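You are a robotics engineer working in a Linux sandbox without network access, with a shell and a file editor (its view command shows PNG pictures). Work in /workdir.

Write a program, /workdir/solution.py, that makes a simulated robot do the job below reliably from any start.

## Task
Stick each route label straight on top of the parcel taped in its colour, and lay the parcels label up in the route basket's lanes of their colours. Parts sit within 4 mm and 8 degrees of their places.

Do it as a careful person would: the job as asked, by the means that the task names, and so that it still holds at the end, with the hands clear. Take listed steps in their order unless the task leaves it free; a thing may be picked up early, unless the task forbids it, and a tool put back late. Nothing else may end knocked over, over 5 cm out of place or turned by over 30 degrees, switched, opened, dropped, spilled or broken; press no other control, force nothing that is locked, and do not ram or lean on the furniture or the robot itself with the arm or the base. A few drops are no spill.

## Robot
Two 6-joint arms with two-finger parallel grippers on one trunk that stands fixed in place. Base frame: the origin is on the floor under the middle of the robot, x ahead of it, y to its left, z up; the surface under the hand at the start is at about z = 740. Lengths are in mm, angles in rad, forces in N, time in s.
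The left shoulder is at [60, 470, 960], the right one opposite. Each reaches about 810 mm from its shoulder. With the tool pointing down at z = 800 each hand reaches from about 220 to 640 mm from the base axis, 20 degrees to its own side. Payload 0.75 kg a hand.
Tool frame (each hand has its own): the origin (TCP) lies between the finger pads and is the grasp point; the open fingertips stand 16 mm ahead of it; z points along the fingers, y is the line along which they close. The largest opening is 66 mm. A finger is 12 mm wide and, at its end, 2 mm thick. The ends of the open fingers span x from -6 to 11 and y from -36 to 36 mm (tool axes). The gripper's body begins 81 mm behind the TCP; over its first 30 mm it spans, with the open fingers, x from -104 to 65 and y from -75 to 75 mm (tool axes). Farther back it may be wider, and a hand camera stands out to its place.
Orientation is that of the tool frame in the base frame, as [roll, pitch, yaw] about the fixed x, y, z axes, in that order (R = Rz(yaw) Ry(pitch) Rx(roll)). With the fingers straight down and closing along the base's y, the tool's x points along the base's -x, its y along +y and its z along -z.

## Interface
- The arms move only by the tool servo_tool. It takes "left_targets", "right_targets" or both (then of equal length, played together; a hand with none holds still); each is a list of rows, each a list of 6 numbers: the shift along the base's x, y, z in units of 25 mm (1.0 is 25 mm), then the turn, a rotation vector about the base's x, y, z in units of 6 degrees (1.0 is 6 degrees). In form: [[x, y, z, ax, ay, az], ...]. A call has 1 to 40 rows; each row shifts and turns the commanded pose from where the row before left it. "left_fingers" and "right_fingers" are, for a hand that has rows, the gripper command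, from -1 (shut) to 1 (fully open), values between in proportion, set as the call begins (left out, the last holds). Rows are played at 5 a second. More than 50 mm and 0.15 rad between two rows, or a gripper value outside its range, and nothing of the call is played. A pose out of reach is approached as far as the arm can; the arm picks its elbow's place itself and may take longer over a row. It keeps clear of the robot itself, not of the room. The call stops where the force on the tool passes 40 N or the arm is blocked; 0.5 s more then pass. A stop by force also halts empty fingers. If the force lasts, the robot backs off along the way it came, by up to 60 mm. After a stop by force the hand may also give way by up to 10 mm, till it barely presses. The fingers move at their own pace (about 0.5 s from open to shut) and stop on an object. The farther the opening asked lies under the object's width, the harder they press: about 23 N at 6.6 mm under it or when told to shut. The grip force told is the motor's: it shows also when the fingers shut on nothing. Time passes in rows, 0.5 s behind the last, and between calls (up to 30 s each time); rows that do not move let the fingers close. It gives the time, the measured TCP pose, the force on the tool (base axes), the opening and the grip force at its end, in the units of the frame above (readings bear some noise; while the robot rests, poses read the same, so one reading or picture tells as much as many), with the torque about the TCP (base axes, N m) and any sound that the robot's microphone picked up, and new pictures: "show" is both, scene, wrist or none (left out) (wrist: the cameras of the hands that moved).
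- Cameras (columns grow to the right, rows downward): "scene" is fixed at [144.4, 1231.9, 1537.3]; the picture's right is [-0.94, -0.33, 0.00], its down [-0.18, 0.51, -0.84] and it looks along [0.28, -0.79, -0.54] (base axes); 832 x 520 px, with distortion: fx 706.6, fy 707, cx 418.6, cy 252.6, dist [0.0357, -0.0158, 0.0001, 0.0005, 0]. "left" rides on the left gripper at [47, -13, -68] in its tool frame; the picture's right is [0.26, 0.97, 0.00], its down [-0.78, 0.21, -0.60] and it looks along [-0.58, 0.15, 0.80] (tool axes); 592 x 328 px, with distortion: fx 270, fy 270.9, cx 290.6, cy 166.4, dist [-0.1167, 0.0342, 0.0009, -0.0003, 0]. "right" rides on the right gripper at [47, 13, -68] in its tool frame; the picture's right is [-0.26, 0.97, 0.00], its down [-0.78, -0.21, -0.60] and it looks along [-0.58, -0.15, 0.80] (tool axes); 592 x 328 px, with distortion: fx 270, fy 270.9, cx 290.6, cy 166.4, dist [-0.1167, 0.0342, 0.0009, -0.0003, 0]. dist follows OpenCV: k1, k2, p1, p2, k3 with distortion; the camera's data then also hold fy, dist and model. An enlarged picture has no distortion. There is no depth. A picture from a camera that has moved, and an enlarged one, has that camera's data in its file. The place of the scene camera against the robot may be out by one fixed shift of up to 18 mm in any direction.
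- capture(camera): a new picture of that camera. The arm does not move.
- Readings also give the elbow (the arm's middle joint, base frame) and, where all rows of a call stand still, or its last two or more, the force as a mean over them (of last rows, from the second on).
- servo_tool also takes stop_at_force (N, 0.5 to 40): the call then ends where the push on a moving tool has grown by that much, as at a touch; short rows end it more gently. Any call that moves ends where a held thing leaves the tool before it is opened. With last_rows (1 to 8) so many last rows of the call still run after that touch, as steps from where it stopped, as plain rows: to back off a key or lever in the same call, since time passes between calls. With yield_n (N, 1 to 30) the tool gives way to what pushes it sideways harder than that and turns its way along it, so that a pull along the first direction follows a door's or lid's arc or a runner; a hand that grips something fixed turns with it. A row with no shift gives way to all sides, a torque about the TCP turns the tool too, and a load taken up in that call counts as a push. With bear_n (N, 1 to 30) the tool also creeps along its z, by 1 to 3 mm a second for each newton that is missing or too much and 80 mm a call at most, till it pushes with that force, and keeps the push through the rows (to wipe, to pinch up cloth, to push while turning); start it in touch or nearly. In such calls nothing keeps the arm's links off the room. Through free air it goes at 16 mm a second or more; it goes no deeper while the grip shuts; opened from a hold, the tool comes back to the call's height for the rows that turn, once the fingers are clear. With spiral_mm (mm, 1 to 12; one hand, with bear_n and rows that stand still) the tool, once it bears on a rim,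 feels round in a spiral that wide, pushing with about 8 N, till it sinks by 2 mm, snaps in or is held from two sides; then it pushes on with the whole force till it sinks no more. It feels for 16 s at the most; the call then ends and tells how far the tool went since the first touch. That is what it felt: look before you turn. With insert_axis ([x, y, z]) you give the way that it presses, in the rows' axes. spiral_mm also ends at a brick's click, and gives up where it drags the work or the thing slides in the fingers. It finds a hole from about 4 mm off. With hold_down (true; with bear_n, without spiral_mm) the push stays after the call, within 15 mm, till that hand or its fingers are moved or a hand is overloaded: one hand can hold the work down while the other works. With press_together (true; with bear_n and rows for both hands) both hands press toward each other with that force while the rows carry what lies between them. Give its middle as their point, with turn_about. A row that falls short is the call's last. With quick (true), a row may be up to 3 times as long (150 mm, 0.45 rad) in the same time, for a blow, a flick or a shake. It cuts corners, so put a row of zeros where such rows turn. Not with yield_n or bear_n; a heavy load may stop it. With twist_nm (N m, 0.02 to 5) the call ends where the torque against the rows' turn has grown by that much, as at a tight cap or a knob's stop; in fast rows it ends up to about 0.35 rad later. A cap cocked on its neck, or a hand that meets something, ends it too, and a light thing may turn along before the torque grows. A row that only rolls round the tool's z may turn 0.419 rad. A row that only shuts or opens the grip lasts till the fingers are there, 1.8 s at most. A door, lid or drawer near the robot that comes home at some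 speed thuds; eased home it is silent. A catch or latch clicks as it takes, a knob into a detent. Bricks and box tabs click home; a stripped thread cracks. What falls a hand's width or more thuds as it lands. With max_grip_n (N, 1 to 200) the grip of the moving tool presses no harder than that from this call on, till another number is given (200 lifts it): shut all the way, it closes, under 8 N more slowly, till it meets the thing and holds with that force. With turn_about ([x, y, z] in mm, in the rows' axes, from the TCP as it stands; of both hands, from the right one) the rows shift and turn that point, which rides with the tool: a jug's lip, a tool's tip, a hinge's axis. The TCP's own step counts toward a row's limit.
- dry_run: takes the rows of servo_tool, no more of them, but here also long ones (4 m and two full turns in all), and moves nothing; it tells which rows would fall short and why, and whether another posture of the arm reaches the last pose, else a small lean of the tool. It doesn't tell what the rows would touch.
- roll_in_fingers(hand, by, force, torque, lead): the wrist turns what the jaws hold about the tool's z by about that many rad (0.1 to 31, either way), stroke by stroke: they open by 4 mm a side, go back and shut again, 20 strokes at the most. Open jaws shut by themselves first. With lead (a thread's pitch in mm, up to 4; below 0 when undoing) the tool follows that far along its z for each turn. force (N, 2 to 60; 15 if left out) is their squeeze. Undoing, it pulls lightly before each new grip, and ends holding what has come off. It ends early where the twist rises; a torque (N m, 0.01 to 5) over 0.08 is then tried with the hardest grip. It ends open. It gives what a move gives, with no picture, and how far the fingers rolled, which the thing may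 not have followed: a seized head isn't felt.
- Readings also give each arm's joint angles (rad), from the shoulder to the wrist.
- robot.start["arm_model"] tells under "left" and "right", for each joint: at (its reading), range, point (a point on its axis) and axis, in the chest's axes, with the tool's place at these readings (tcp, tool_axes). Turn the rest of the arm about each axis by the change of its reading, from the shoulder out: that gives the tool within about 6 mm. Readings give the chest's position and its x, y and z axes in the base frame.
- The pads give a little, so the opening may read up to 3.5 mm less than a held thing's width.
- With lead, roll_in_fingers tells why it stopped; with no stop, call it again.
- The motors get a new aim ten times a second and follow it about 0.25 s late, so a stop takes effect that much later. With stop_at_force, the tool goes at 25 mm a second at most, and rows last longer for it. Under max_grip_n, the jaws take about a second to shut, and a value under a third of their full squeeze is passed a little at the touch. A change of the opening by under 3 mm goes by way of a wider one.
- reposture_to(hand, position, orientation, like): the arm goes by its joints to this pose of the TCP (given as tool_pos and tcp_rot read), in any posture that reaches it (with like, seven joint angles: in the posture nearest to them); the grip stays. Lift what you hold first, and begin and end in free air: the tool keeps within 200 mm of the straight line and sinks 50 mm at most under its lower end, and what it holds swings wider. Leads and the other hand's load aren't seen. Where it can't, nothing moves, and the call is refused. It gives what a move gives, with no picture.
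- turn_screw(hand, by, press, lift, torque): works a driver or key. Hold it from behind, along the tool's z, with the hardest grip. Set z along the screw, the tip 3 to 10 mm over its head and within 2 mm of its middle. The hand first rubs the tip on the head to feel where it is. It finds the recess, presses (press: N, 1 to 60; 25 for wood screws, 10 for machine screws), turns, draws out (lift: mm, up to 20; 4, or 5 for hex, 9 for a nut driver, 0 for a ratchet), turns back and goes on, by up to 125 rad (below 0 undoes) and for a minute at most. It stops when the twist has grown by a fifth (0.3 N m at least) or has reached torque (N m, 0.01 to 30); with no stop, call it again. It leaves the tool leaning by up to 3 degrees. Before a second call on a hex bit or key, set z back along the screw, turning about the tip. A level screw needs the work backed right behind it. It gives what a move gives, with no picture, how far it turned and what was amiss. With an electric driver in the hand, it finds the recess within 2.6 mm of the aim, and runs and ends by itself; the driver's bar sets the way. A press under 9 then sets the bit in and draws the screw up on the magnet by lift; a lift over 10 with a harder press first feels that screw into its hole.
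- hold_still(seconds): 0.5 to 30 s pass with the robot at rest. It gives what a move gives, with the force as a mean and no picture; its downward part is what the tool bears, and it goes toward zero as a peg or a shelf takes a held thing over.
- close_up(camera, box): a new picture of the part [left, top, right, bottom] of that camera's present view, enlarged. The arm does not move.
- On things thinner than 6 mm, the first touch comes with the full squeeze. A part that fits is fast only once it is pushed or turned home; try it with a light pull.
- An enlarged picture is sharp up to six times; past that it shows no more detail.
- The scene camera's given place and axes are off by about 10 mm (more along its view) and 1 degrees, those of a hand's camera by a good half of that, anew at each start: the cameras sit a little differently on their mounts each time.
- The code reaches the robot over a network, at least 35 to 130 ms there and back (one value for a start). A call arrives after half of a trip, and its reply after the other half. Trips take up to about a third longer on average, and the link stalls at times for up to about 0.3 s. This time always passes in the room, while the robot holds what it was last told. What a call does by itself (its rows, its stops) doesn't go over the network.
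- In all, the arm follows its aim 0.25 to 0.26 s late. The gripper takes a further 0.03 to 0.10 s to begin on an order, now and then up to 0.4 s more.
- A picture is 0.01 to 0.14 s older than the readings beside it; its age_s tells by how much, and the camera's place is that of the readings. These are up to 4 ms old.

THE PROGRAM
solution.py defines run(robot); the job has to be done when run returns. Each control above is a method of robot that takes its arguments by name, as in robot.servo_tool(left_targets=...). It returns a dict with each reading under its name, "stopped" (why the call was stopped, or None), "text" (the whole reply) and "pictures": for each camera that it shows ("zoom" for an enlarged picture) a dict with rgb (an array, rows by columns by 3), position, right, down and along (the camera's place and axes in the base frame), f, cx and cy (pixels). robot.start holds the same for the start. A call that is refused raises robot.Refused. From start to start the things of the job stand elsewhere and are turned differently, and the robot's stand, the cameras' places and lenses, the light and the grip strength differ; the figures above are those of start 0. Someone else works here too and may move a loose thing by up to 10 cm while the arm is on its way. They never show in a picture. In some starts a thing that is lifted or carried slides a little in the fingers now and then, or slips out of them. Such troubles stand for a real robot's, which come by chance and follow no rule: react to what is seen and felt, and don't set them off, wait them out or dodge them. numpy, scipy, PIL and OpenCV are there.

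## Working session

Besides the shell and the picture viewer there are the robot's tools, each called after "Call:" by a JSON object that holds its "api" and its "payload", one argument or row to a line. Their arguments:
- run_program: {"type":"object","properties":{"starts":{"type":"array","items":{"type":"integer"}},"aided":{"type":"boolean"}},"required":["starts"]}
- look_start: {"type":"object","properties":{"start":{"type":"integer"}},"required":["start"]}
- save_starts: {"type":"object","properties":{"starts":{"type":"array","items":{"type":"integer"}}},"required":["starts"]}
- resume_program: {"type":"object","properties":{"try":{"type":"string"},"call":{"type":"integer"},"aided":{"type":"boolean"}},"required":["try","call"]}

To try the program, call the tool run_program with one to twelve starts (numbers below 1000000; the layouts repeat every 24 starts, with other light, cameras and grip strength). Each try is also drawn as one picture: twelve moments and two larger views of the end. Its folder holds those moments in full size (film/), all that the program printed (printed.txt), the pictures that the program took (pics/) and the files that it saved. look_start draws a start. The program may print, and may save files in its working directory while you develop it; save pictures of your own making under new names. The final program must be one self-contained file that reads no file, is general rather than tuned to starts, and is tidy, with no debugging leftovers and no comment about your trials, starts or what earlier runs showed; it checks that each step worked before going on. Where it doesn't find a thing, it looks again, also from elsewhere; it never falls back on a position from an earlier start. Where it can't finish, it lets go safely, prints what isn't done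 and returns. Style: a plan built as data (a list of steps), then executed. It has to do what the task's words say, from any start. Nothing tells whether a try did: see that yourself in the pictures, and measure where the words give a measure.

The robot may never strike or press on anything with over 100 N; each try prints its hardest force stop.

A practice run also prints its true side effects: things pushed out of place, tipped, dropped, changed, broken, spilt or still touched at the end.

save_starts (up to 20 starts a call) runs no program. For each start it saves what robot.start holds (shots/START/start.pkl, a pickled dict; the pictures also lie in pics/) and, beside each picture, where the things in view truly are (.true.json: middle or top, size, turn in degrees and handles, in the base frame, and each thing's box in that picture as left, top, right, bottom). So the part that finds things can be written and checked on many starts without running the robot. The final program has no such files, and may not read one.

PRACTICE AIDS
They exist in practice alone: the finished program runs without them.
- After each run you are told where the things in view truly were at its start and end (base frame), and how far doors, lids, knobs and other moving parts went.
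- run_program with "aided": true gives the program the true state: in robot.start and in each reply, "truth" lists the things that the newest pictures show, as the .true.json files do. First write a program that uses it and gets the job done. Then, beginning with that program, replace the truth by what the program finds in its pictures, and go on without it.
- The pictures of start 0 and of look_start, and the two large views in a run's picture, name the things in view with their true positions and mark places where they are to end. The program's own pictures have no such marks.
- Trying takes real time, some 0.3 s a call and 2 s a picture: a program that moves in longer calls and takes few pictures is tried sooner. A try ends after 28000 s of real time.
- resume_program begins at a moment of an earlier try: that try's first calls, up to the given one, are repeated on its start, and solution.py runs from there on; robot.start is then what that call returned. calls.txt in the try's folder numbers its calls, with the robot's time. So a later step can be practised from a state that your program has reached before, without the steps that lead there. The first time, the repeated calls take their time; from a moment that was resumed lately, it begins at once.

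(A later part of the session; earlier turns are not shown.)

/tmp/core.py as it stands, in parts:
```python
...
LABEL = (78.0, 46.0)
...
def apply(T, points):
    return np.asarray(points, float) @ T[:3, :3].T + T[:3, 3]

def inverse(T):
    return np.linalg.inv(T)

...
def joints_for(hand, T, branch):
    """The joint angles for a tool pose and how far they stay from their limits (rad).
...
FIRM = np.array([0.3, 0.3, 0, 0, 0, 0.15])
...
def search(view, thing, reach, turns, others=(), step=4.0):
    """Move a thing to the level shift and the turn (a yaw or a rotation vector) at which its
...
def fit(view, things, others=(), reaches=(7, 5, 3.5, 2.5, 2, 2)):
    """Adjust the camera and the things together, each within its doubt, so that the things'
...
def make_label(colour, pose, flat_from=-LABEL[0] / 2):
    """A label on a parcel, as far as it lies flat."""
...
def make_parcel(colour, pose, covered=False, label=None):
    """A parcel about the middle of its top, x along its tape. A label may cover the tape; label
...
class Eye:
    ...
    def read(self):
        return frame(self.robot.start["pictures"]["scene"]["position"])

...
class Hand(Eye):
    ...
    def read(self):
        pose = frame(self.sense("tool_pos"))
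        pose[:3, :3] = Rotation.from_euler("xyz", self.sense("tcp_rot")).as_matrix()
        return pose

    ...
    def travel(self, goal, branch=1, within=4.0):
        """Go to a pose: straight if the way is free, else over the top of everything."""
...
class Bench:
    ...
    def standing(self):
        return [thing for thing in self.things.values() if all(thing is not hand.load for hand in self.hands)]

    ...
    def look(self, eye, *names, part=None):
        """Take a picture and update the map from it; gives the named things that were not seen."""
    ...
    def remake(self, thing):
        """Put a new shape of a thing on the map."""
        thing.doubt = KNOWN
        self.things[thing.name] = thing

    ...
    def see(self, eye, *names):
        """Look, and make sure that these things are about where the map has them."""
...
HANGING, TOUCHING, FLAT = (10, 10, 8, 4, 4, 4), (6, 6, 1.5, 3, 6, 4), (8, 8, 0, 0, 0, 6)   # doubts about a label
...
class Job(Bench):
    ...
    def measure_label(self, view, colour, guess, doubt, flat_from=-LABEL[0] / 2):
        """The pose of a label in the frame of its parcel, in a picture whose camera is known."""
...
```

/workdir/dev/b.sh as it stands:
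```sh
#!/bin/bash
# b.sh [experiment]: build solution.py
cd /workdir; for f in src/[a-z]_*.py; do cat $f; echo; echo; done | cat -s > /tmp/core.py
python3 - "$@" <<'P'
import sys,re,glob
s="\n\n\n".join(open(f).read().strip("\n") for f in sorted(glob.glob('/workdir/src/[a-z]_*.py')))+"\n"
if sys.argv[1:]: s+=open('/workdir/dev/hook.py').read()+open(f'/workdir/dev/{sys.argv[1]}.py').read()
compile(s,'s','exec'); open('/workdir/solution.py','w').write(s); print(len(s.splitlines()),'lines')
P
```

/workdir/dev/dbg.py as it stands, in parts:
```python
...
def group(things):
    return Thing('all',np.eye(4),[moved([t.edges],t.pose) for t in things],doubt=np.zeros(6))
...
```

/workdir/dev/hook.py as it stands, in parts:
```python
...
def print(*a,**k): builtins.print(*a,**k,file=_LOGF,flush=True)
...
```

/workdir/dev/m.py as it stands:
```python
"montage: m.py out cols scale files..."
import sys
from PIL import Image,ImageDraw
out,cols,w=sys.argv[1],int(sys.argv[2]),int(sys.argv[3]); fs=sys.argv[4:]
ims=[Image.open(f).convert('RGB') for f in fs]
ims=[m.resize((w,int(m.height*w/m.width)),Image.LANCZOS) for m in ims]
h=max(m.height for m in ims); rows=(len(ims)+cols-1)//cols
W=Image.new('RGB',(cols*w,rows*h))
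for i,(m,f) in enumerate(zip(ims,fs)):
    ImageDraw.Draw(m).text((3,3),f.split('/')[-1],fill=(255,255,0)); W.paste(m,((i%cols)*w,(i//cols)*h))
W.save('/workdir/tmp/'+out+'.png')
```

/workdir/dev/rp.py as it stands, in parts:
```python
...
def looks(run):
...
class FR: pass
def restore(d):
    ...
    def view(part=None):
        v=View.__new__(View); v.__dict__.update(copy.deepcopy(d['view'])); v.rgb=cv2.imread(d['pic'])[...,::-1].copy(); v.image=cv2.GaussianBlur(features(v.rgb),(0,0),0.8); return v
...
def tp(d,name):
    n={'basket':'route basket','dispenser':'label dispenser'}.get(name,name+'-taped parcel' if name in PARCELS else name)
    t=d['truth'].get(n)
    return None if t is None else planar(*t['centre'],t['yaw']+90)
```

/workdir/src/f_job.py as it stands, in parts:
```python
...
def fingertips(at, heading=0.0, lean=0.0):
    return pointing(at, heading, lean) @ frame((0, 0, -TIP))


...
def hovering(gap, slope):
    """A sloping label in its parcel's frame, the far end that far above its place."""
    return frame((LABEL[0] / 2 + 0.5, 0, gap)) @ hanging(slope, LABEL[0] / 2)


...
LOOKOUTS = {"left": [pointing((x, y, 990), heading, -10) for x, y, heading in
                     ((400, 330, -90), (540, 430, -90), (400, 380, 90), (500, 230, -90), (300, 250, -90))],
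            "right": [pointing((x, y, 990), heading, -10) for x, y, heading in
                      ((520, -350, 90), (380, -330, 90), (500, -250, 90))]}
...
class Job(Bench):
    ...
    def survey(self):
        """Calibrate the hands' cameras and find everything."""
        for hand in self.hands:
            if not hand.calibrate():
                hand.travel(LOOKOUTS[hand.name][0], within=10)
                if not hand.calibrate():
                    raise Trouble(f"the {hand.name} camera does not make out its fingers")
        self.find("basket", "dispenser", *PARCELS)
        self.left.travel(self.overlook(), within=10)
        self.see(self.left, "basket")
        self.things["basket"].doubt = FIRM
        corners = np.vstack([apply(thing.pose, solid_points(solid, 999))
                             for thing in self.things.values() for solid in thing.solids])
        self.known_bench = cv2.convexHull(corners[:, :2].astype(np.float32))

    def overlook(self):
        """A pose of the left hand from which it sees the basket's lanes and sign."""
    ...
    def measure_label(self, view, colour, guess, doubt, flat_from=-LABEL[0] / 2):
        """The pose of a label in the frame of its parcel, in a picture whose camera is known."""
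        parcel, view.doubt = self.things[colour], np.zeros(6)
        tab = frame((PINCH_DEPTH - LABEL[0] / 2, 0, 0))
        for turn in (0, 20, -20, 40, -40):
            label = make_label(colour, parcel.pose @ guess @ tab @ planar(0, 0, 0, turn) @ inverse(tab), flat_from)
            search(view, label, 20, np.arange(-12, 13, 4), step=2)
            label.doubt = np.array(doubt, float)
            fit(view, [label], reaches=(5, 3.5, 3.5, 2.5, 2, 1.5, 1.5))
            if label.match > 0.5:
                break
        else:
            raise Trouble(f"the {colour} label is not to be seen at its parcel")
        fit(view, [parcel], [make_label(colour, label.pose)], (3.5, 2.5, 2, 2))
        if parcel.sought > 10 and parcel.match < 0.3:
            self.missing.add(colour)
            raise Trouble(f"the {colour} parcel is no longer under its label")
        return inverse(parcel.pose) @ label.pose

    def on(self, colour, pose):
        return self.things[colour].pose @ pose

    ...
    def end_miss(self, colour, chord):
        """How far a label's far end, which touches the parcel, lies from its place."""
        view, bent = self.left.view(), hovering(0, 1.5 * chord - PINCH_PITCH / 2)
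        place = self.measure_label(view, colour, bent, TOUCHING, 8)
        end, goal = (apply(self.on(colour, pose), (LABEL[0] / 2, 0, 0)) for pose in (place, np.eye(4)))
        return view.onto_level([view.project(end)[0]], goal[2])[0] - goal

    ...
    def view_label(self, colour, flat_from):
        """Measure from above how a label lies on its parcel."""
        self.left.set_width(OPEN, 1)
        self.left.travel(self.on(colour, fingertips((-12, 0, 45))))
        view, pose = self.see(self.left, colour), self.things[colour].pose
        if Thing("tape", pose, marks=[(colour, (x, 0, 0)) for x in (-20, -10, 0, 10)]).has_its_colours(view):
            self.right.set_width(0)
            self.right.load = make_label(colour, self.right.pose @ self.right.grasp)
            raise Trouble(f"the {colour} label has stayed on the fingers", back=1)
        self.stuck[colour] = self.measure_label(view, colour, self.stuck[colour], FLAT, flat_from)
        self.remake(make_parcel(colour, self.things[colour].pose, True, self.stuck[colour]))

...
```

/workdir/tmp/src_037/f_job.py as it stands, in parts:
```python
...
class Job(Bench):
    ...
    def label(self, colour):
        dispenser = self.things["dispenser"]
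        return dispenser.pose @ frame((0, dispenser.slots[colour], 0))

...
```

View /workdir/tmp/a.png

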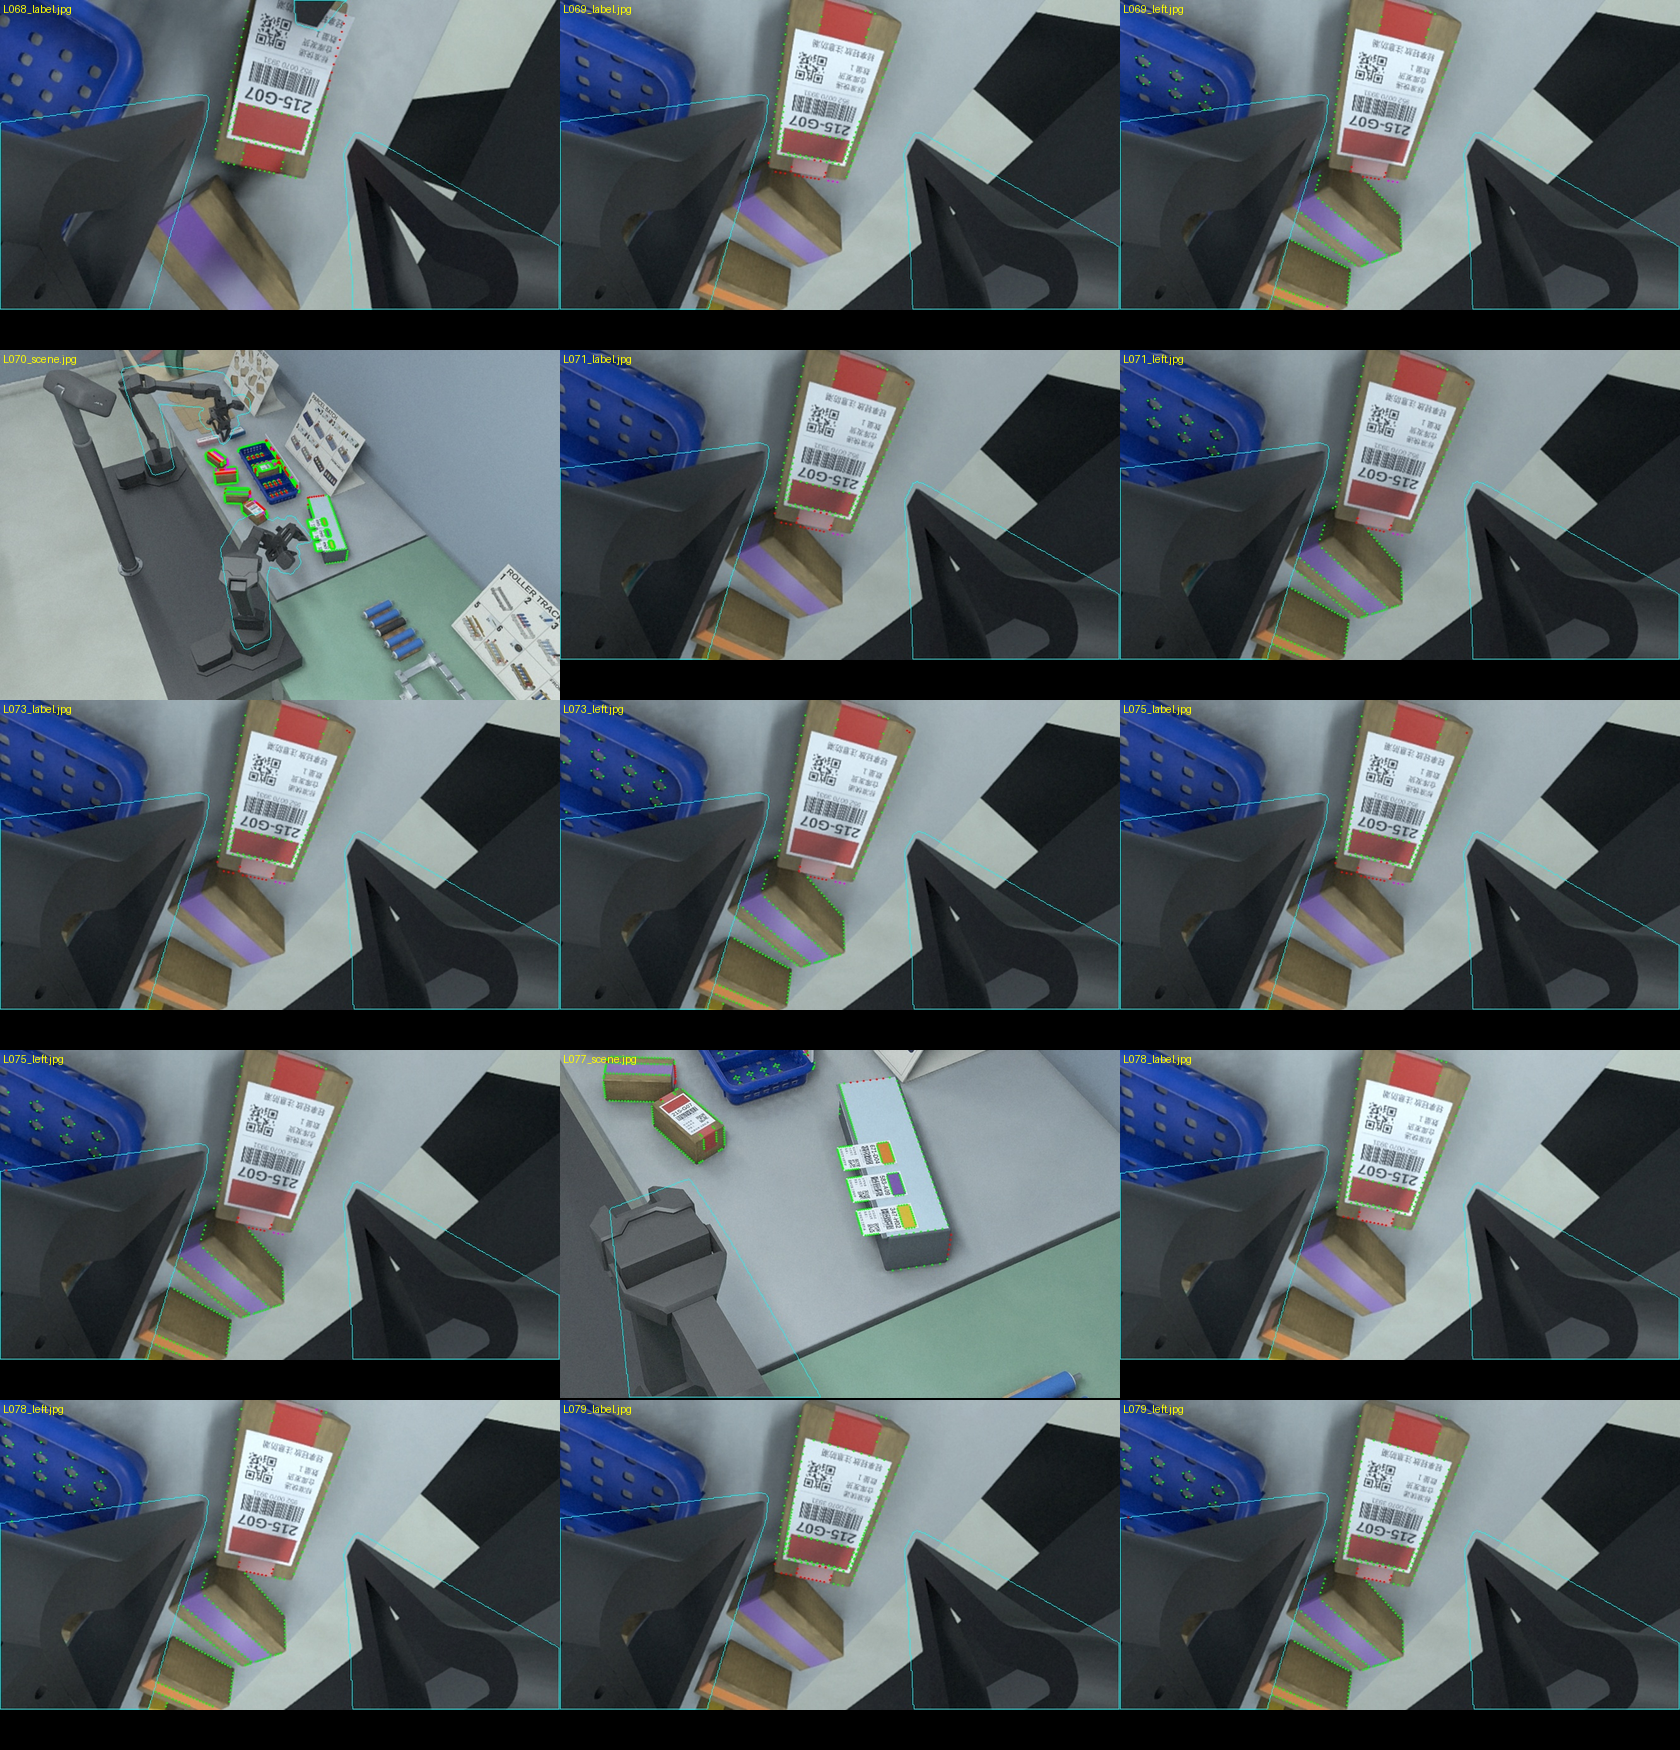

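```bash
cd /workdir; python3 dev/m.py a 3 560 runs/044_start110/L00[4-9]_*.jpg runs/044_start94/L13[1-3]_*.jpg; grep -A32 HELD runs/044_start110/log.txt | grep -E '^( L|==|!!)' | cut -c1-200;  grep -A40 HELD runs/044_start94/log.txt | grep -E '^( L|==|!!|RES|  +settle)' | cut -c1-200; grep -B14 HELD runs/044_start94/log.txt | head -9| cut -c1-200
```

```text
!! fetch purple Trouble('the left hand was held up on its way') 
== recover t 79.8 c 27 wall 350
 L8 c32 left missed [] err [ 0.4  0.7  2.3 -2.  -1.1 -0.3] bas:92/95~0.94 yel:33/34~0.97 ora:38/51~0.73
 L9 c34 left missed [] err [ 1.1  1.9  2.6 -1.8 -1.2 -0.2] bas:23/25~0.88 yel:17/17~1.00 ora:28/28~1.00
 L10 c36 left missed [] err [ 1.1  1.9  2.6 -1.8 -1.2 -0.2] 
 L11 c38 left missed [] err [ 1.1  1.9  2.6 -1.8 -1.2 -0.2] 
 L12 c42 left missed [] err [ 1.4  2.6  2.7 -1.9 -1.2 -0.4] bas:149/176~0.83 yel:35/39~0.89 pur:84/84~1.00 ora:28/28~1.00
 L13 c47 scene missed [] err [25.5 16.9  2.8  0.5  0.7 -0. ] bas:536/545~0.98 gre:86/96~0.78 ora:53/53~1.00 dis:336/355~0.90 red:119/119~1.00
== fetch purple t 105.2 c 47 wall 400
 L14 c48 scene missed [] err [25.8 16.9  2.8  0.5  0.7 -0. ] bas:537/545~0.98 gre:86/95~0.78 ora:53/53~1.00 dis:336/355~0.90 red:119/119~1.00
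 L15 c51 left missed [] err [-0.1  1.6  2.5 -2.1 -1.  -0.4] bas:125/137~0.80 yel:31/36~0.86 pur:99/99~1.00 ora:81/116~0.65
!! file orange Trouble('the left hand was held up on its way') 
== recover t 704.4 c 521 wall 1303
 L133 c530 scene missed [] err [-15.7 -20.1   6.4  -0.    0.6   0.1] bas:311/327~0.96 red:155/167~0.96 yel:125/140~0.92 gre:139/139~1.00 pur:105/121~0.82 ora:126/149~0.92 dis:172/173~0.98
== file orange t 714.0 c 530 wall 1315
 L134 c534 left missed [] err [ 7.7  8.3 -3.9 -2.1  1.8  4. ] bas:127/136~0.96 pur:91/105~0.76 ora:142/150~0.85
 L135 c537 left missed [] err [ 9.1  8.5 -3.1 -1.9  1.8  4.1] bas:52/57~0.98 pur:56/67~0.73 ora:115/115~1.00
      settle 1.2 [-0.1  0.9 34.3  0.3] -> [-0.1  0.9 34.3  0.3] 0 F [3.9, -3.2, 1.3]
 L136 c544 left missed [] err [ 9.   8.4 -3.  -1.9  1.8  4.1] bas:37/45~0.94 pur:58/59~1.00 dis:15/15~1.00
 L137 c547 left missed [] err [ 8.9  8.3 -2.6 -1.8  1.7  4. ] bas:31/31~1.00 pur:27/30~0.80
 L138 c550 left missed [] err [ 9.2  8.9 -3.1 -1.7  1.8  4.1] bas:29/29~1.00 pur:18/19~0.91
      settle 2.5 [ 0.4  0.2  7.3 -0.3] -> [ 0.4  0.2  7.3 -0.3] 0 F [9.3, -8.6, -5.7]
 L139 c552 left missed [] err [ 8.9  9.2 -3.2 -1.8  1.8  4.1] bas:28/28~1.00 pur:15/18~0.74
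      settle 1.1 [ 0.4  1.9 -2.4  0.3] -> [ 0.   0.4 -2.3  0.3] 1 F [-7.8, 8.4, 4.1]
 L140 c557 left missed [] err [ 8.9  8.  -3.  -1.8  1.9  4.1] bas:73/85~0.90 pur:84/95~0.78 ora:142/142~1.00 dis:15/15~1.00
RESULT orange label None lane None own [-0.5 -0.1]
== fetch green t 741.2 c 557 wall 1356
 L141 c558 scene missed [] err [-14.6 -19.3   4.1  -0.1   0.6   0.1] bas:292/307~0.95 red:154/167~0.96 yel:120/144~0.84 pur:99/122~0.80 ora:68/94~0.72 dis:62/63~0.85
 L142 c566 right missed [] err [ 6.2 -8.4  5.4 -0.2  1.7  0.1] gre:86/86~1.00 dis:99/103~0.84
 L143 c570 right missed [] err [ 5.3 -7.1  3.2 -0.1  1.3  0. ] gre:90/90~1.00 dis:36/37~0.96
      settle 1.8 [-0.6 -0.4 29.2 -0.3] -> [-0.6 -0.4 29.2 -0.3] 0 F [-6.8, -8.9, 1.2]
 L144 c578 right missed [] err [  5.3 -10.3   3.7   0.3   1.2  -0.1] bas:126/144~0.85 yel:46/87~0.70 pur:86/123~0.59
 L123 c482 left missed [] err [ 7.8  6.9 -3.7 -1.4  1.8  4. ] bas:107/113~0.90 pur:67/84~0.61
 L124 c486 left missed [] err [ 8.5  4.3 -0.5 -1.2  1.1  4.4] bas:47/50~0.94 ora:149/150~0.98 dis:28/28~1.00
 L125 c490 left missed [] err [ 8.6  4.5 -1.1 -1.5  1.2  4.5] ora:137/137~1.00
      settle 2.0 [ 0.9  1.6 31.   0.5] -> [ 0.9  1.6 31.   0.5] 0 F [-3.2, 7.7, 1.5]
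 L126 c502 left missed [] err [ 7.9  6.5 -4.3 -1.4  1.9  4. ] bas:28/33~0.90 pur:69/69~1.00
 L127 c504 left missed [] err [ 8.7  7.5 -2.2 -1.4  1.8  4.2] bas:38/42~0.98 pur:41/44~0.89
 L128 c506 left missed [] err [ 7.7  8.9 -3.6 -1.4  1.8  4.1] bas:30/30~1.00
      settle 2.5 [0.6 1.3 9.1 0.2] -> [0.6 1.3 9.1 0.2] 0 F [-7.2, 7.0, 2.5]
 L129 c508 left missed [] err [ 7.7  8.9 -3.6 -1.4  1.8  4.1] 
```

View /workdir/tmp/a.png

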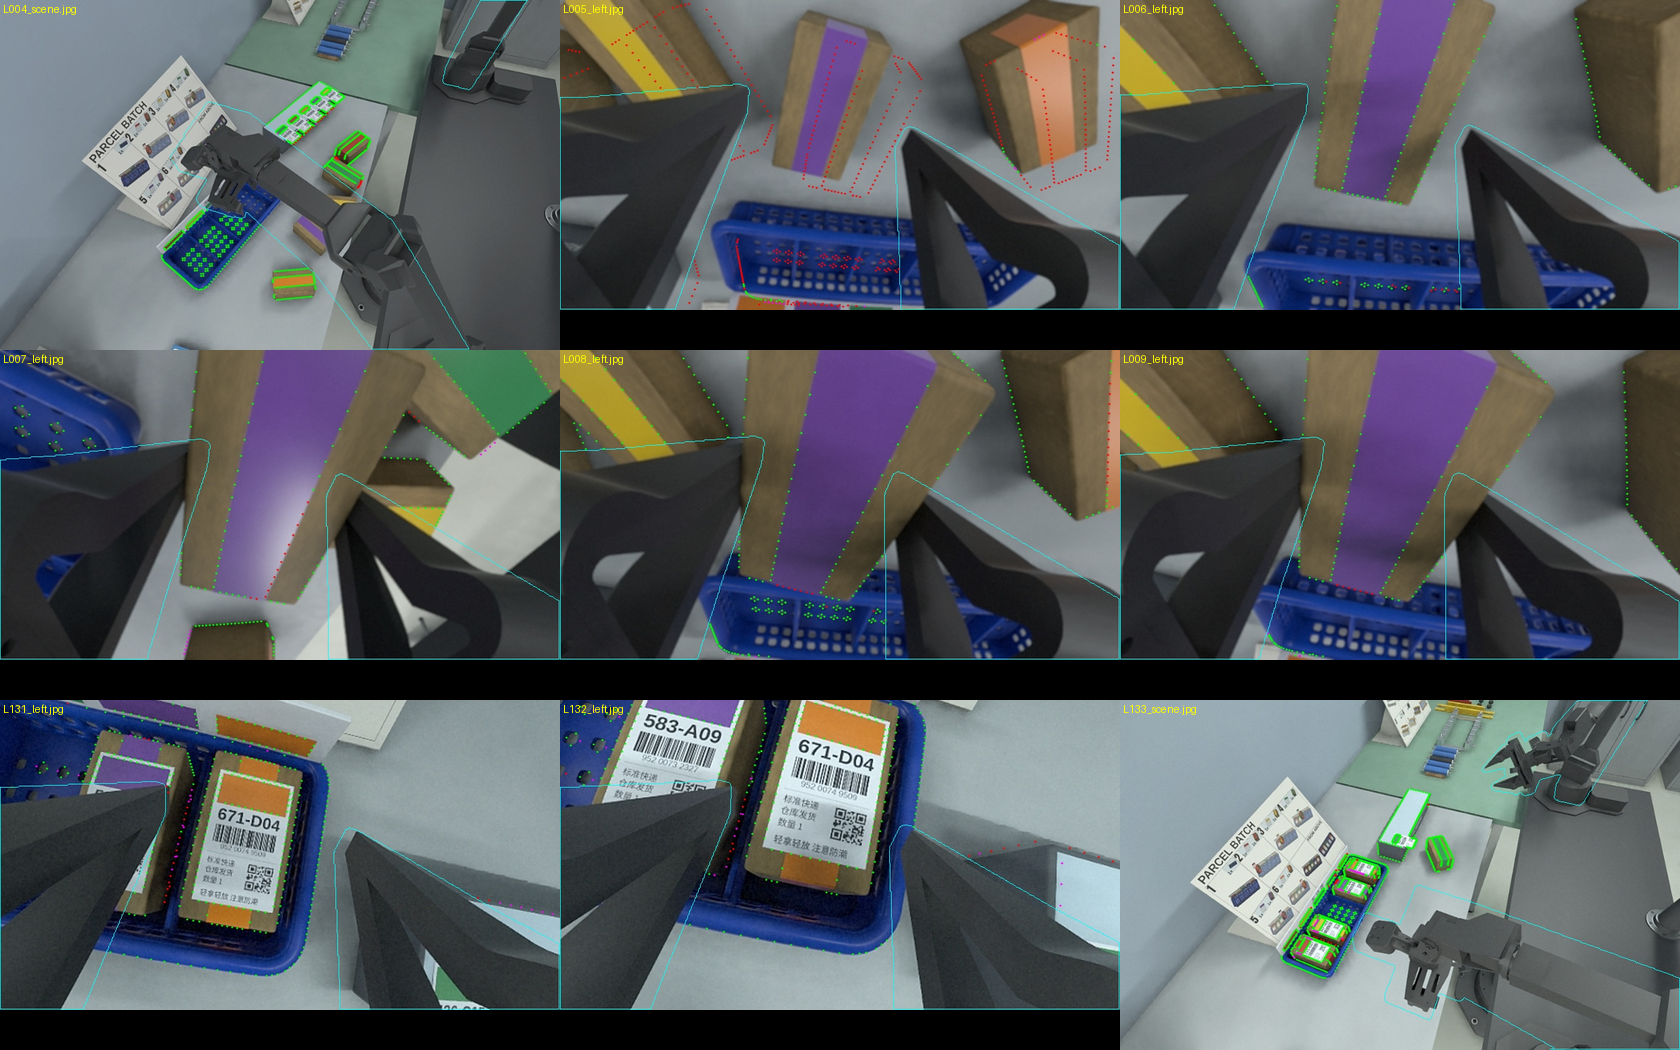

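```bash
cd /workdir; cat > dev/lab.py <<'P'
import sys,glob,re,numpy as np
rows=[]
for run in sorted(sum((glob.glob(f'/workdir/runs/{a}*') for a in sys.argv[1:]),[])):
    L=open(run+'/log.txt').read().split('\n'); d={}; c=None
    for l in L:
        m=re.match(r'== (\w+) (\w+)',l)
        if m:
            step=m.group(1)
            if step=='stick': c=m.group(2); d[c]=dict(miss=[],fol=[],pl=[])
        if 'end_miss' in l: d[c]['miss'].append(np.array(l.split('[')[1].strip(' ]').split(),float)[:2])
        if 'follow' in l: d[c]['fol'].append(np.array(l.split('[')[1].strip(' ]').split(),float))
        m=re.search(r'label on parcel \[(.*?)\] (\S+)',l)
        if m and step=='smooth': d[c]['pl'].append(np.r_[np.array(m.group(1).split(),float),float(m.group(2))])
    for c,v in d.items():
        if v['pl']: rows.append((run.split('/')[-1],c,v))
P=np.array([v['pl'][-1] for _,_,v in rows]); r=np.hypot(P[:,0],P[:,1])
print(len(P),'mean',P.mean(0).round(2),'sd',P.std(0).round(2),'r pct',np.percentile(r,[50,90,95,100]).round(1))
for k in np.argsort(-r)[:10]:
    n,c,v=rows[k]; print(n,c[:3],v['pl'][0],v['pl'][-1],'miss',*v['miss'],'fol',v['fol'][-1][:3])
M=np.array([v['miss'][-1] for _,_,v in rows]); print('last miss sd',M.std(0).round(2),'corr',[np.corrcoef(M[:,i],P[:,i])[0,1].round(2) for i in (0,1)],'slope',[np.polyfit(M[:,i],P[:,i],1).round(2) for i in (0,1)])
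P
python3 dev/lab.py 042 043 044; grep -h "label on parcel" runs/044_start106/log.txt | grep -v '^ L' | cut -c1-60 | awk 'NR%3==0'; grep '^== stick' runs/044_start106/log.txt | cut -c1-20
```

```text
175 mean [-0.51 -0.11  0.02] sd [0.67 0.84 0.43] r pct [0.9 1.8 2.2 3.2]
042_start35 yel [-3.4  0.3 -2.1] [-3.2  0.3 -2.3] miss [ 1.7 -1.9] [-0.4 -0.8] [-1.9 -1.3] [-2.6 -1. ] fol [-0.3 -0.4  0.6]
044_start107 pur [0.1 3.3 0.3] [0.2 3.1 0.1] miss [ 1.1 -1.6] [-1.1 -2.8] [-1.8 -0.2] [-1.4 -0.2] fol [-1.4  0.9  1.6]
043_start74 red [-2.2 -1.8 -0.8] [-2.1 -2.  -0.3] miss [0.3 2.1] [0.5 0.5] [-0.7 -0.5] [-2.2 -2.1] fol [1.1 1.4 3.7]
043_start73 ora [-2.8 -0.5 -0.3] [-2.7 -0.6 -0.2] miss [2.4 2.8] [0.2 2. ] [-1.5  1.3] [-2.4 -0.5] fol [ 2.6 -0.5  0.9]
044_start106 gre [-1.3  2.4 -0.7] [-1.2  2.2 -0.4] miss [ 0.8 -0. ] [ 0.2 -0.1] [-0.9  0.3] [-1.1  2.1] fol [0.5 1.6 2.7]
044_start116 gre [-2.3 -0.9  0. ] [-2.2 -0.8 -0.2] miss [ 0.4 -1.4] [-0.1 -1.3] [-0.3 -0. ] [-1.2 -0.5] fol [-0.6 -0.8 -1.3]
043_start75 yel [-0.6 -2.2  0.3] [-0.6 -2.2  0.2] miss [0.4 1.4] [0.1 0. ] [-0.2  0.8] [-1.  -0.1] fol [ 0.2 -0.3  0.3]
043_start73 pur [-2.   1.1 -0. ] [-2.   1.   0.2] miss [ 2.9 -1.6] [ 0.2 -0.9] [-1.9  1. ] [-2.8  1.7] fol [-0.6  1.5  6. ]
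044_start94 yel [-2.3  0.1  0.2] [-2.2  0.1  0.2] miss [0.8 0.4] [-0.9  0.3] [-1.6  0.9] [-1.9  0.9] fol [0.1 1.3 2.7]
044_start94 gre [-1.6 -1.7  0.4] [-1.6 -1.5 -0.1] miss [0.4 0.4] [-0.6 -1.3] [-1.3 -0.5] [-1.   0.7] fol [-0.2 -1.3  0.2]
last miss sd [0.59 0.78] corr [np.float64(0.42), np.float64(0.45)] slope [array([ 0.48, -0.04]), array([ 0.49, -0.07])]
   label on parcel [-1.2  0.8] 0.2 m82/82 p135/141 true None
   label on parcel [-0.4  0.8] 0.2 m81/82 p137/141 true None
   label on parcel [-0.5 -0.2] 0.2 m82/82 p143/144 true None
   label on parcel [-0.7 -0.3] 0.0 m82/82 p134/140 true None
   label on parcel [-1.2  2.2] -0.4 m78/82 p129/145 true Non
== stick yellow t 11
== stick purple t 29
== stick red t 494.1
== stick orange t 69
== stick orange t 73
== stick green t 957
```

```bash
cd /workdir; sed -n '/== stick purple/,/== file purple/p' runs/044_start107/log.txt | cut -c1-130 | sed 's/true None//' | grep -v missed; sed -n '/== stick green/,/== file green/p' runs/044_start106/log.txt | cut -c1-130 | sed 's/true None//' | grep -v missed | tail -22
```

```text
== stick purple t 101.5 c 52 wall 389
 L19 c64   label on parcel [14.3 -2.6] 0.9 m52/67 p19/20 
 L20 c66   label on parcel [11.2 -4.7] -0.0 m56/67 p24/26 
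 L21 c68   label on parcel [ 8.8 -1. ] -0.4 m60/68 p26/28 
 L22 c70   label on parcel [12.8  2.4] 0.3 m56/69 p25/27 
      follow [-2.1 -1.7 -4.2 -0.5  0.1  0.4]
      follow [ 0.4 -0.3 -1.5 -0.4  0.2  0.1]
 L23 c74   label on parcel [ 3.8 -0.6] -1.7 m50/50 p34/41 
      end_miss 30 [ 1.1 -1.6  0. ]
      follow [ 1.5 -2.1 -3.8 -0.2  0.2 -0.1]
 L24 c76   label on parcel [ 0.5 -2. ] -1.3 m50/50 p33/43 
      end_miss 26 [-1.1 -2.8  0. ]
      follow [-0.1 -0.8 -1.8 -0.2  0.4  0. ]
 L25 c78   label on parcel [-1.   0.3] -0.9 m50/50 p43/47 
      end_miss 23 [-1.8 -0.2  0. ]
      follow [-0.4  0.3  3.5  0.1 -0.2 -0.3]
 L26 c80   label on parcel [-1.1  0.4] -1.1 m50/50 p42/50 
      end_miss 20 [-1.4 -0.2  0. ]
      follow [-1.4  0.9  1.6  0.2  0.   0.4]
== smooth purple t 142.6 c 92 wall 497
   label on parcel [0.1 3.3] 0.3 m54/54 p38/54 
   label on parcel [0.2 3.1] 0.3 m54/54 p120/136 
   label on parcel [0.2 3.1] 0.1 m82/82 p120/136 
== file purple t 182.2 c 110 wall 551
      [steer] right 659 662 [0.998, 0.88, 0.0, 0.848, 2.238, -0.754, -0.265] [0.75, 0.58, 0.0, 1.32, 0.89, 1.27, 0.05] [-0.02, -0.
 L165 c675   label on parcel [12.2 -6.6] -1.6 m60/69 p30/31 
 L166 c677   label on parcel [10.4 -1.3] -0.2 m55/71 p29/33 
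      follow [-1.3  1.2 -2.8 -0.2  0.  -0.2]
      follow [-0.   0.3  0.1 -0.2 -0.1 -0.2]
 L167 c681   label on parcel [ 3.8 -0.3] 0.2 m50/50 p44/46 
      end_miss 30 [ 0.8 -0.   0. ]
      follow [ 0.   1.4  2.7  0.5 -0.5  0.1]
 L168 c683   label on parcel [ 1.9 -0.5] 0.3 m50/50 p45/50 
      end_miss 26 [ 0.2 -0.1  0. ]
      follow [ 0.2 -0.8  1.   0.3  0.1 -0. ]
 L169 c685   label on parcel [-0.  0.] 0.1 m50/50 p46/52 
      end_miss 23 [-0.9  0.3  0. ]
      follow [-1.9 -1.1 -1.  -0.1  0.5  0.1]
 L170 c687   label on parcel [-0.7  1.9] 0.2 m50/50 p44/51 
      end_miss 20 [-1.1  2.1  0. ]
      follow [ 0.5  1.6  2.7  0.4 -0.5 -0. ]
== smooth green t 1007.3 c 699 wall 1666
   label on parcel [-1.3  2.4] -0.7 m53/54 p51/59 
   label on parcel [-1.2  2.3] -0.6 m52/54 p129/142 
   label on parcel [-1.2  2.2] -0.4 m78/82 p129/145 
== file green t 1050.7 c 721 wall 1707
```

```bash
cd /workdir; python3 - <<'P'
def sub(f,a,b,n=1):
    s=open(f).read(); assert s.count(a)==n,(f,a,s.count(a)); open(f,'w').write(s.replace(a,b))
J='src/f_job.py'
sub(J,"fit(view, [parcel], [make_label(colour, label.pose)], (3.5, 2.5, 2, 2))","fit(view, [parcel], [make_label(colour, label.pose), *self.standing()], (3.5, 2.5, 2, 2))")
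sub(J,'''        self.things["basket"].doubt = FIRM
        corners''','''        self.things["basket"].doubt = FIRM
        for pose in LOOKOUTS["left"]:
            if not self.anchored:
                self.left.travel(pose, within=10)
                self.look(self.left)
        corners''')
sub(J,'''        end, goal = (apply(self.on(colour, pose), (LABEL[0] / 2, 0, 0)) for pose in (place, np.eye(4)))
''','''        end, goal = (apply(self.on(colour, pose), (LABEL[0] / 2, 0, 0)) for pose in (place, hovering(0, 0)))
''')
sub(J,'''    """A sloping label in its parcel's frame, the far end that far above its place."""
''','''    """A sloping label in its parcel's frame, the far end that far above its place and a little
    beyond it, since it draws back as the label is laid."""
''')
P
cat dev/rp.py; dev/b.sh x5
```

```text
"replay looks of a run offline"
import glob,json,pickle,sys,zlib,os,time
exec(open('/workdir/dev/dbg.py').read())
for f in sorted(glob.glob('/workdir/src/[e-z]_*.py')): exec(open(f).read())
def looks(run):
    run=glob.glob(f'/workdir/runs/{run}*')[0]; out=[]
    pics=[p for p in sorted(glob.glob(run+'/pics/*.png'),key=lambda p:int(os.path.basename(p).split('_')[0])) if not os.path.basename(p).startswith('000_')]
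    with open(run+'/looks.pkl','rb') as f:
        while True:
            try: d=pickle.loads(zlib.decompress(pickle.load(f)))
            except EOFError: break
            d['pic']=pics[d['n']-1] if d['n']<=len(pics) else None; out.append(d)
    return {d['L']:d for d in out}
def mk(d):
    if d is None: return None
    t=Thing.__new__(Thing); t.__dict__.update(d); t.edges=t.edges.astype(float); return t
class FR: pass
def restore(d):
    r=FR(); r.start={'pictures':{'scene':{'position':d['scene_at']}}}
    job=Job(r); job.reading=d['reading']; job.anchored=d['anchored']; job.things={n:mk(t) for n,t in d['things'].items()}
    for e in (job.scene,*job.hands):
        for k,x in d['eyes'][e.name].items(): setattr(e,k,copy.copy(x))
        e.load=mk(e.load)
        if e.load and e.load.name in job.things: e.load=job.things[e.load.name]
    eye={e.name:e for e in (job.scene,*job.hands)}[d['eye']]
    def view(part=None):
        v=View.__new__(View); v.__dict__.update(copy.deepcopy(d['view'])); v.rgb=cv2.imread(d['pic'])[...,::-1].copy(); v.image=cv2.GaussianBlur(features(v.rgb),(0,0),0.8); return v
    eye.view=view
    return job,eye
def tp(d,name):
    n={'basket':'route basket','dispenser':'label dispenser'}.get(name,name+'-taped parcel' if name in PARCELS else name)
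    t=d['truth'].get(n)
    return None if t is None else planar(*t['centre'],t['yaw']+90)
1994 lines
```

```bash
cd /workdir; cat > dev/t31.py <<'P'
exec(open('/workdir/dev/rp.py').read())
print([round(joints_for('left',p,1)[1],2) for p in LOOKOUTS['left']])
L=looks('044_start102')
for n in (69,71,73,75,78):
    job,eye=restore(L[n]); job.stuck=dict(L[n]['job']['stuck'])
    v=job.see(eye,'red')
    try: p=job.measure_label(v,'red',job.stuck['red'],FLAT,0); t=job.things['red']; print(n,p[:2,3].round(1),t.found,t.sought,round(t.match,2))
    except Trouble as e: print(n,e)
# true alarms must still be raised
for run,n,c in (('044_start102',22,'green'),('043_start75',84,'purple'),('043_start90',88,'purple')):
    L=looks(run); job,eye=restore(L[n]); r=job.right
    try: p=job.measure_label(eye.view(),c,inverse(job.things[c].pose)@r.pose@r.grasp,HANGING); print(run,'no alarm',job.things[c].match)
    except Trouble as e: print(run,e,round(job.things[c].match,2))
P
python3 dev/t31.py
```

```text
[np.float64(0.76), np.float64(0.64), np.float64(0.89), np.float64(0.48), np.float64(0.74)]
69 [-2.3  0. ] 45 57 0.41
71 [-2.3  0.1] 45 59 0.36
73 [-2.1  0.1] 45 59 0.36
75 [-2.3  0.1] 45 58 0.38
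78 [0.7 0. ] 49 59 0.58
044_start102 the green parcel is no longer under its label 0.0
043_start75 the purple parcel is no longer under its label 0.0
043_start90 the purple parcel is no longer under its label 0.0
```

```bash
cd /workdir; python3 - <<'P'
def sub(f,a,b,n=1):
    s=open(f).read(); assert s.count(a)==n,(f,a,s.count(a)); open(f,'w').write(s.replace(a,b))
J='src/f_job.py'
sub(J,"fingertips((-12, 0, 45))","fingertips((-25, 0, 45))")
sub(J,'''        self.stuck[colour] = self.measure_label(view, colour, self.stuck[colour], FLAT, flat_from)
''','''        self.remake(make_parcel(colour, pose, covered=True))
        self.stuck[colour] = self.measure_label(view, colour, self.stuck[colour], FLAT, flat_from)
''')
P
cat > dev/t32.py <<'P'
exec(open('/workdir/dev/rp.py').read())
import re,multiprocessing as mp
def one(run):
    L=looks(run); out=[]; step=None
    for l in open(glob.glob(f'/workdir/runs/{run}*')[0]+'/log.txt'):
        m=re.match(r'== (\w+) (\w+)',l)
        if m: step,c=m.groups()
        m=re.match(r' L(\d+) c\d+ left missed',l)
        if m and step=='smooth':
            n=int(m.group(1)); res=[]
            for bare in (0,1):
                job,eye=restore(L[n]); st=L[n]['job']['stuck'][c]
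                try:
                    v=job.see(eye,c)
                    if bare: job.remake(make_parcel(c,job.things[c].pose,True))
                    p=job.measure_label(v,c,st,FLAT,0); res+=[*p[:2,3],job.things[c].match]
                except Trouble as e: res+=[np.nan]*3
            a,b=tp(L[n],c),tp(L[n],c+' route label'); t=[np.nan]*2
            if a is not None and b is not None:
                t=(job.things[c].pose[:2,:2].T@(b-a)[:2,3]).tolist()
            out.append((run,n,c,res+t))
    return out
cv2.setNumThreads(1)
runs=[r.split('/')[-1] for a in sys.argv[1:] for r in sorted(glob.glob(f'/workdir/runs/{a}*'))]
R=sum(mp.Pool(os.cpu_count()).map(one,runs),[]); A=np.array([r[3] for r in R]); np.set_printoptions(precision=2,suppress=True)
print(len(A),'nan',np.isnan(A[:,[0,3]]).sum(0),'bare-lab mean',np.nanmean(A[:,3:5]-A[:,:2],0),'sd',np.nanstd(A[:,3:5]-A[:,:2],0))
for k,n in ((0,'lab'),(3,'bare')): print(n,'-truth',np.nanmean(A[:,k:k+2]-A[:,6:],0),np.nanstd(A[:,k:k+2]-A[:,6:],0),'min match',np.sort(A[:,k+2])[:8])
for i in np.argsort(-np.nan_to_num(np.abs(A[:,3:5]-A[:,:2]).max(1),nan=9))[:8]: print(*R[i][:3],A[i])
P
nproc; time OMP_NUM_THREADS=1 OPENBLAS_NUM_THREADS=1 python3 dev/t32.py 042 044
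```

```text
2
349 nan [0 0] bare-lab mean [-0.01 -0.  ] sd [0.11 0.04]
lab -truth [0.13 0.09] [0.53 0.46] min match [0.36 0.36 0.38 0.41 0.51 0.56 0.56 0.58]
bare -truth [0.12 0.09] [0.52 0.45] min match [0.36 0.36 0.38 0.41 0.46 0.46 0.51 0.56]
044_start110 37 purple [-0.64 -1.    0.91 -1.44 -0.94  0.89   nan   nan]
044_start110 36 purple [-0.75 -1.17  0.96 -1.43 -1.12  1.     nan   nan]
044_start116 162 orange [-1.29 -0.75  0.98 -0.71 -0.74  0.89   nan   nan]
042_start38 157 red [-0.92  1.05  1.   -0.53  1.02  1.   -0.87  0.49]
044_start110 104 orange [-0.03 -2.19  0.97 -0.39 -2.15  0.98   nan   nan]
044_start116 163 orange [-1.11 -0.85  0.98 -0.76 -0.86  0.98   nan   nan]
044_start110 105 orange [ 0.16 -1.99  0.92 -0.18 -1.86  0.89   nan   nan]
044_start110 174 red [ 0.34 -0.44  0.99  0.02 -0.44  1.     nan   nan]
real	1m18.421s
user	2m27.265s
sys	0m1.001s
```

```bash
cd /workdir; dev/b.sh x5; cp -r src tmp/src_045
```

```text
1995 lines
```

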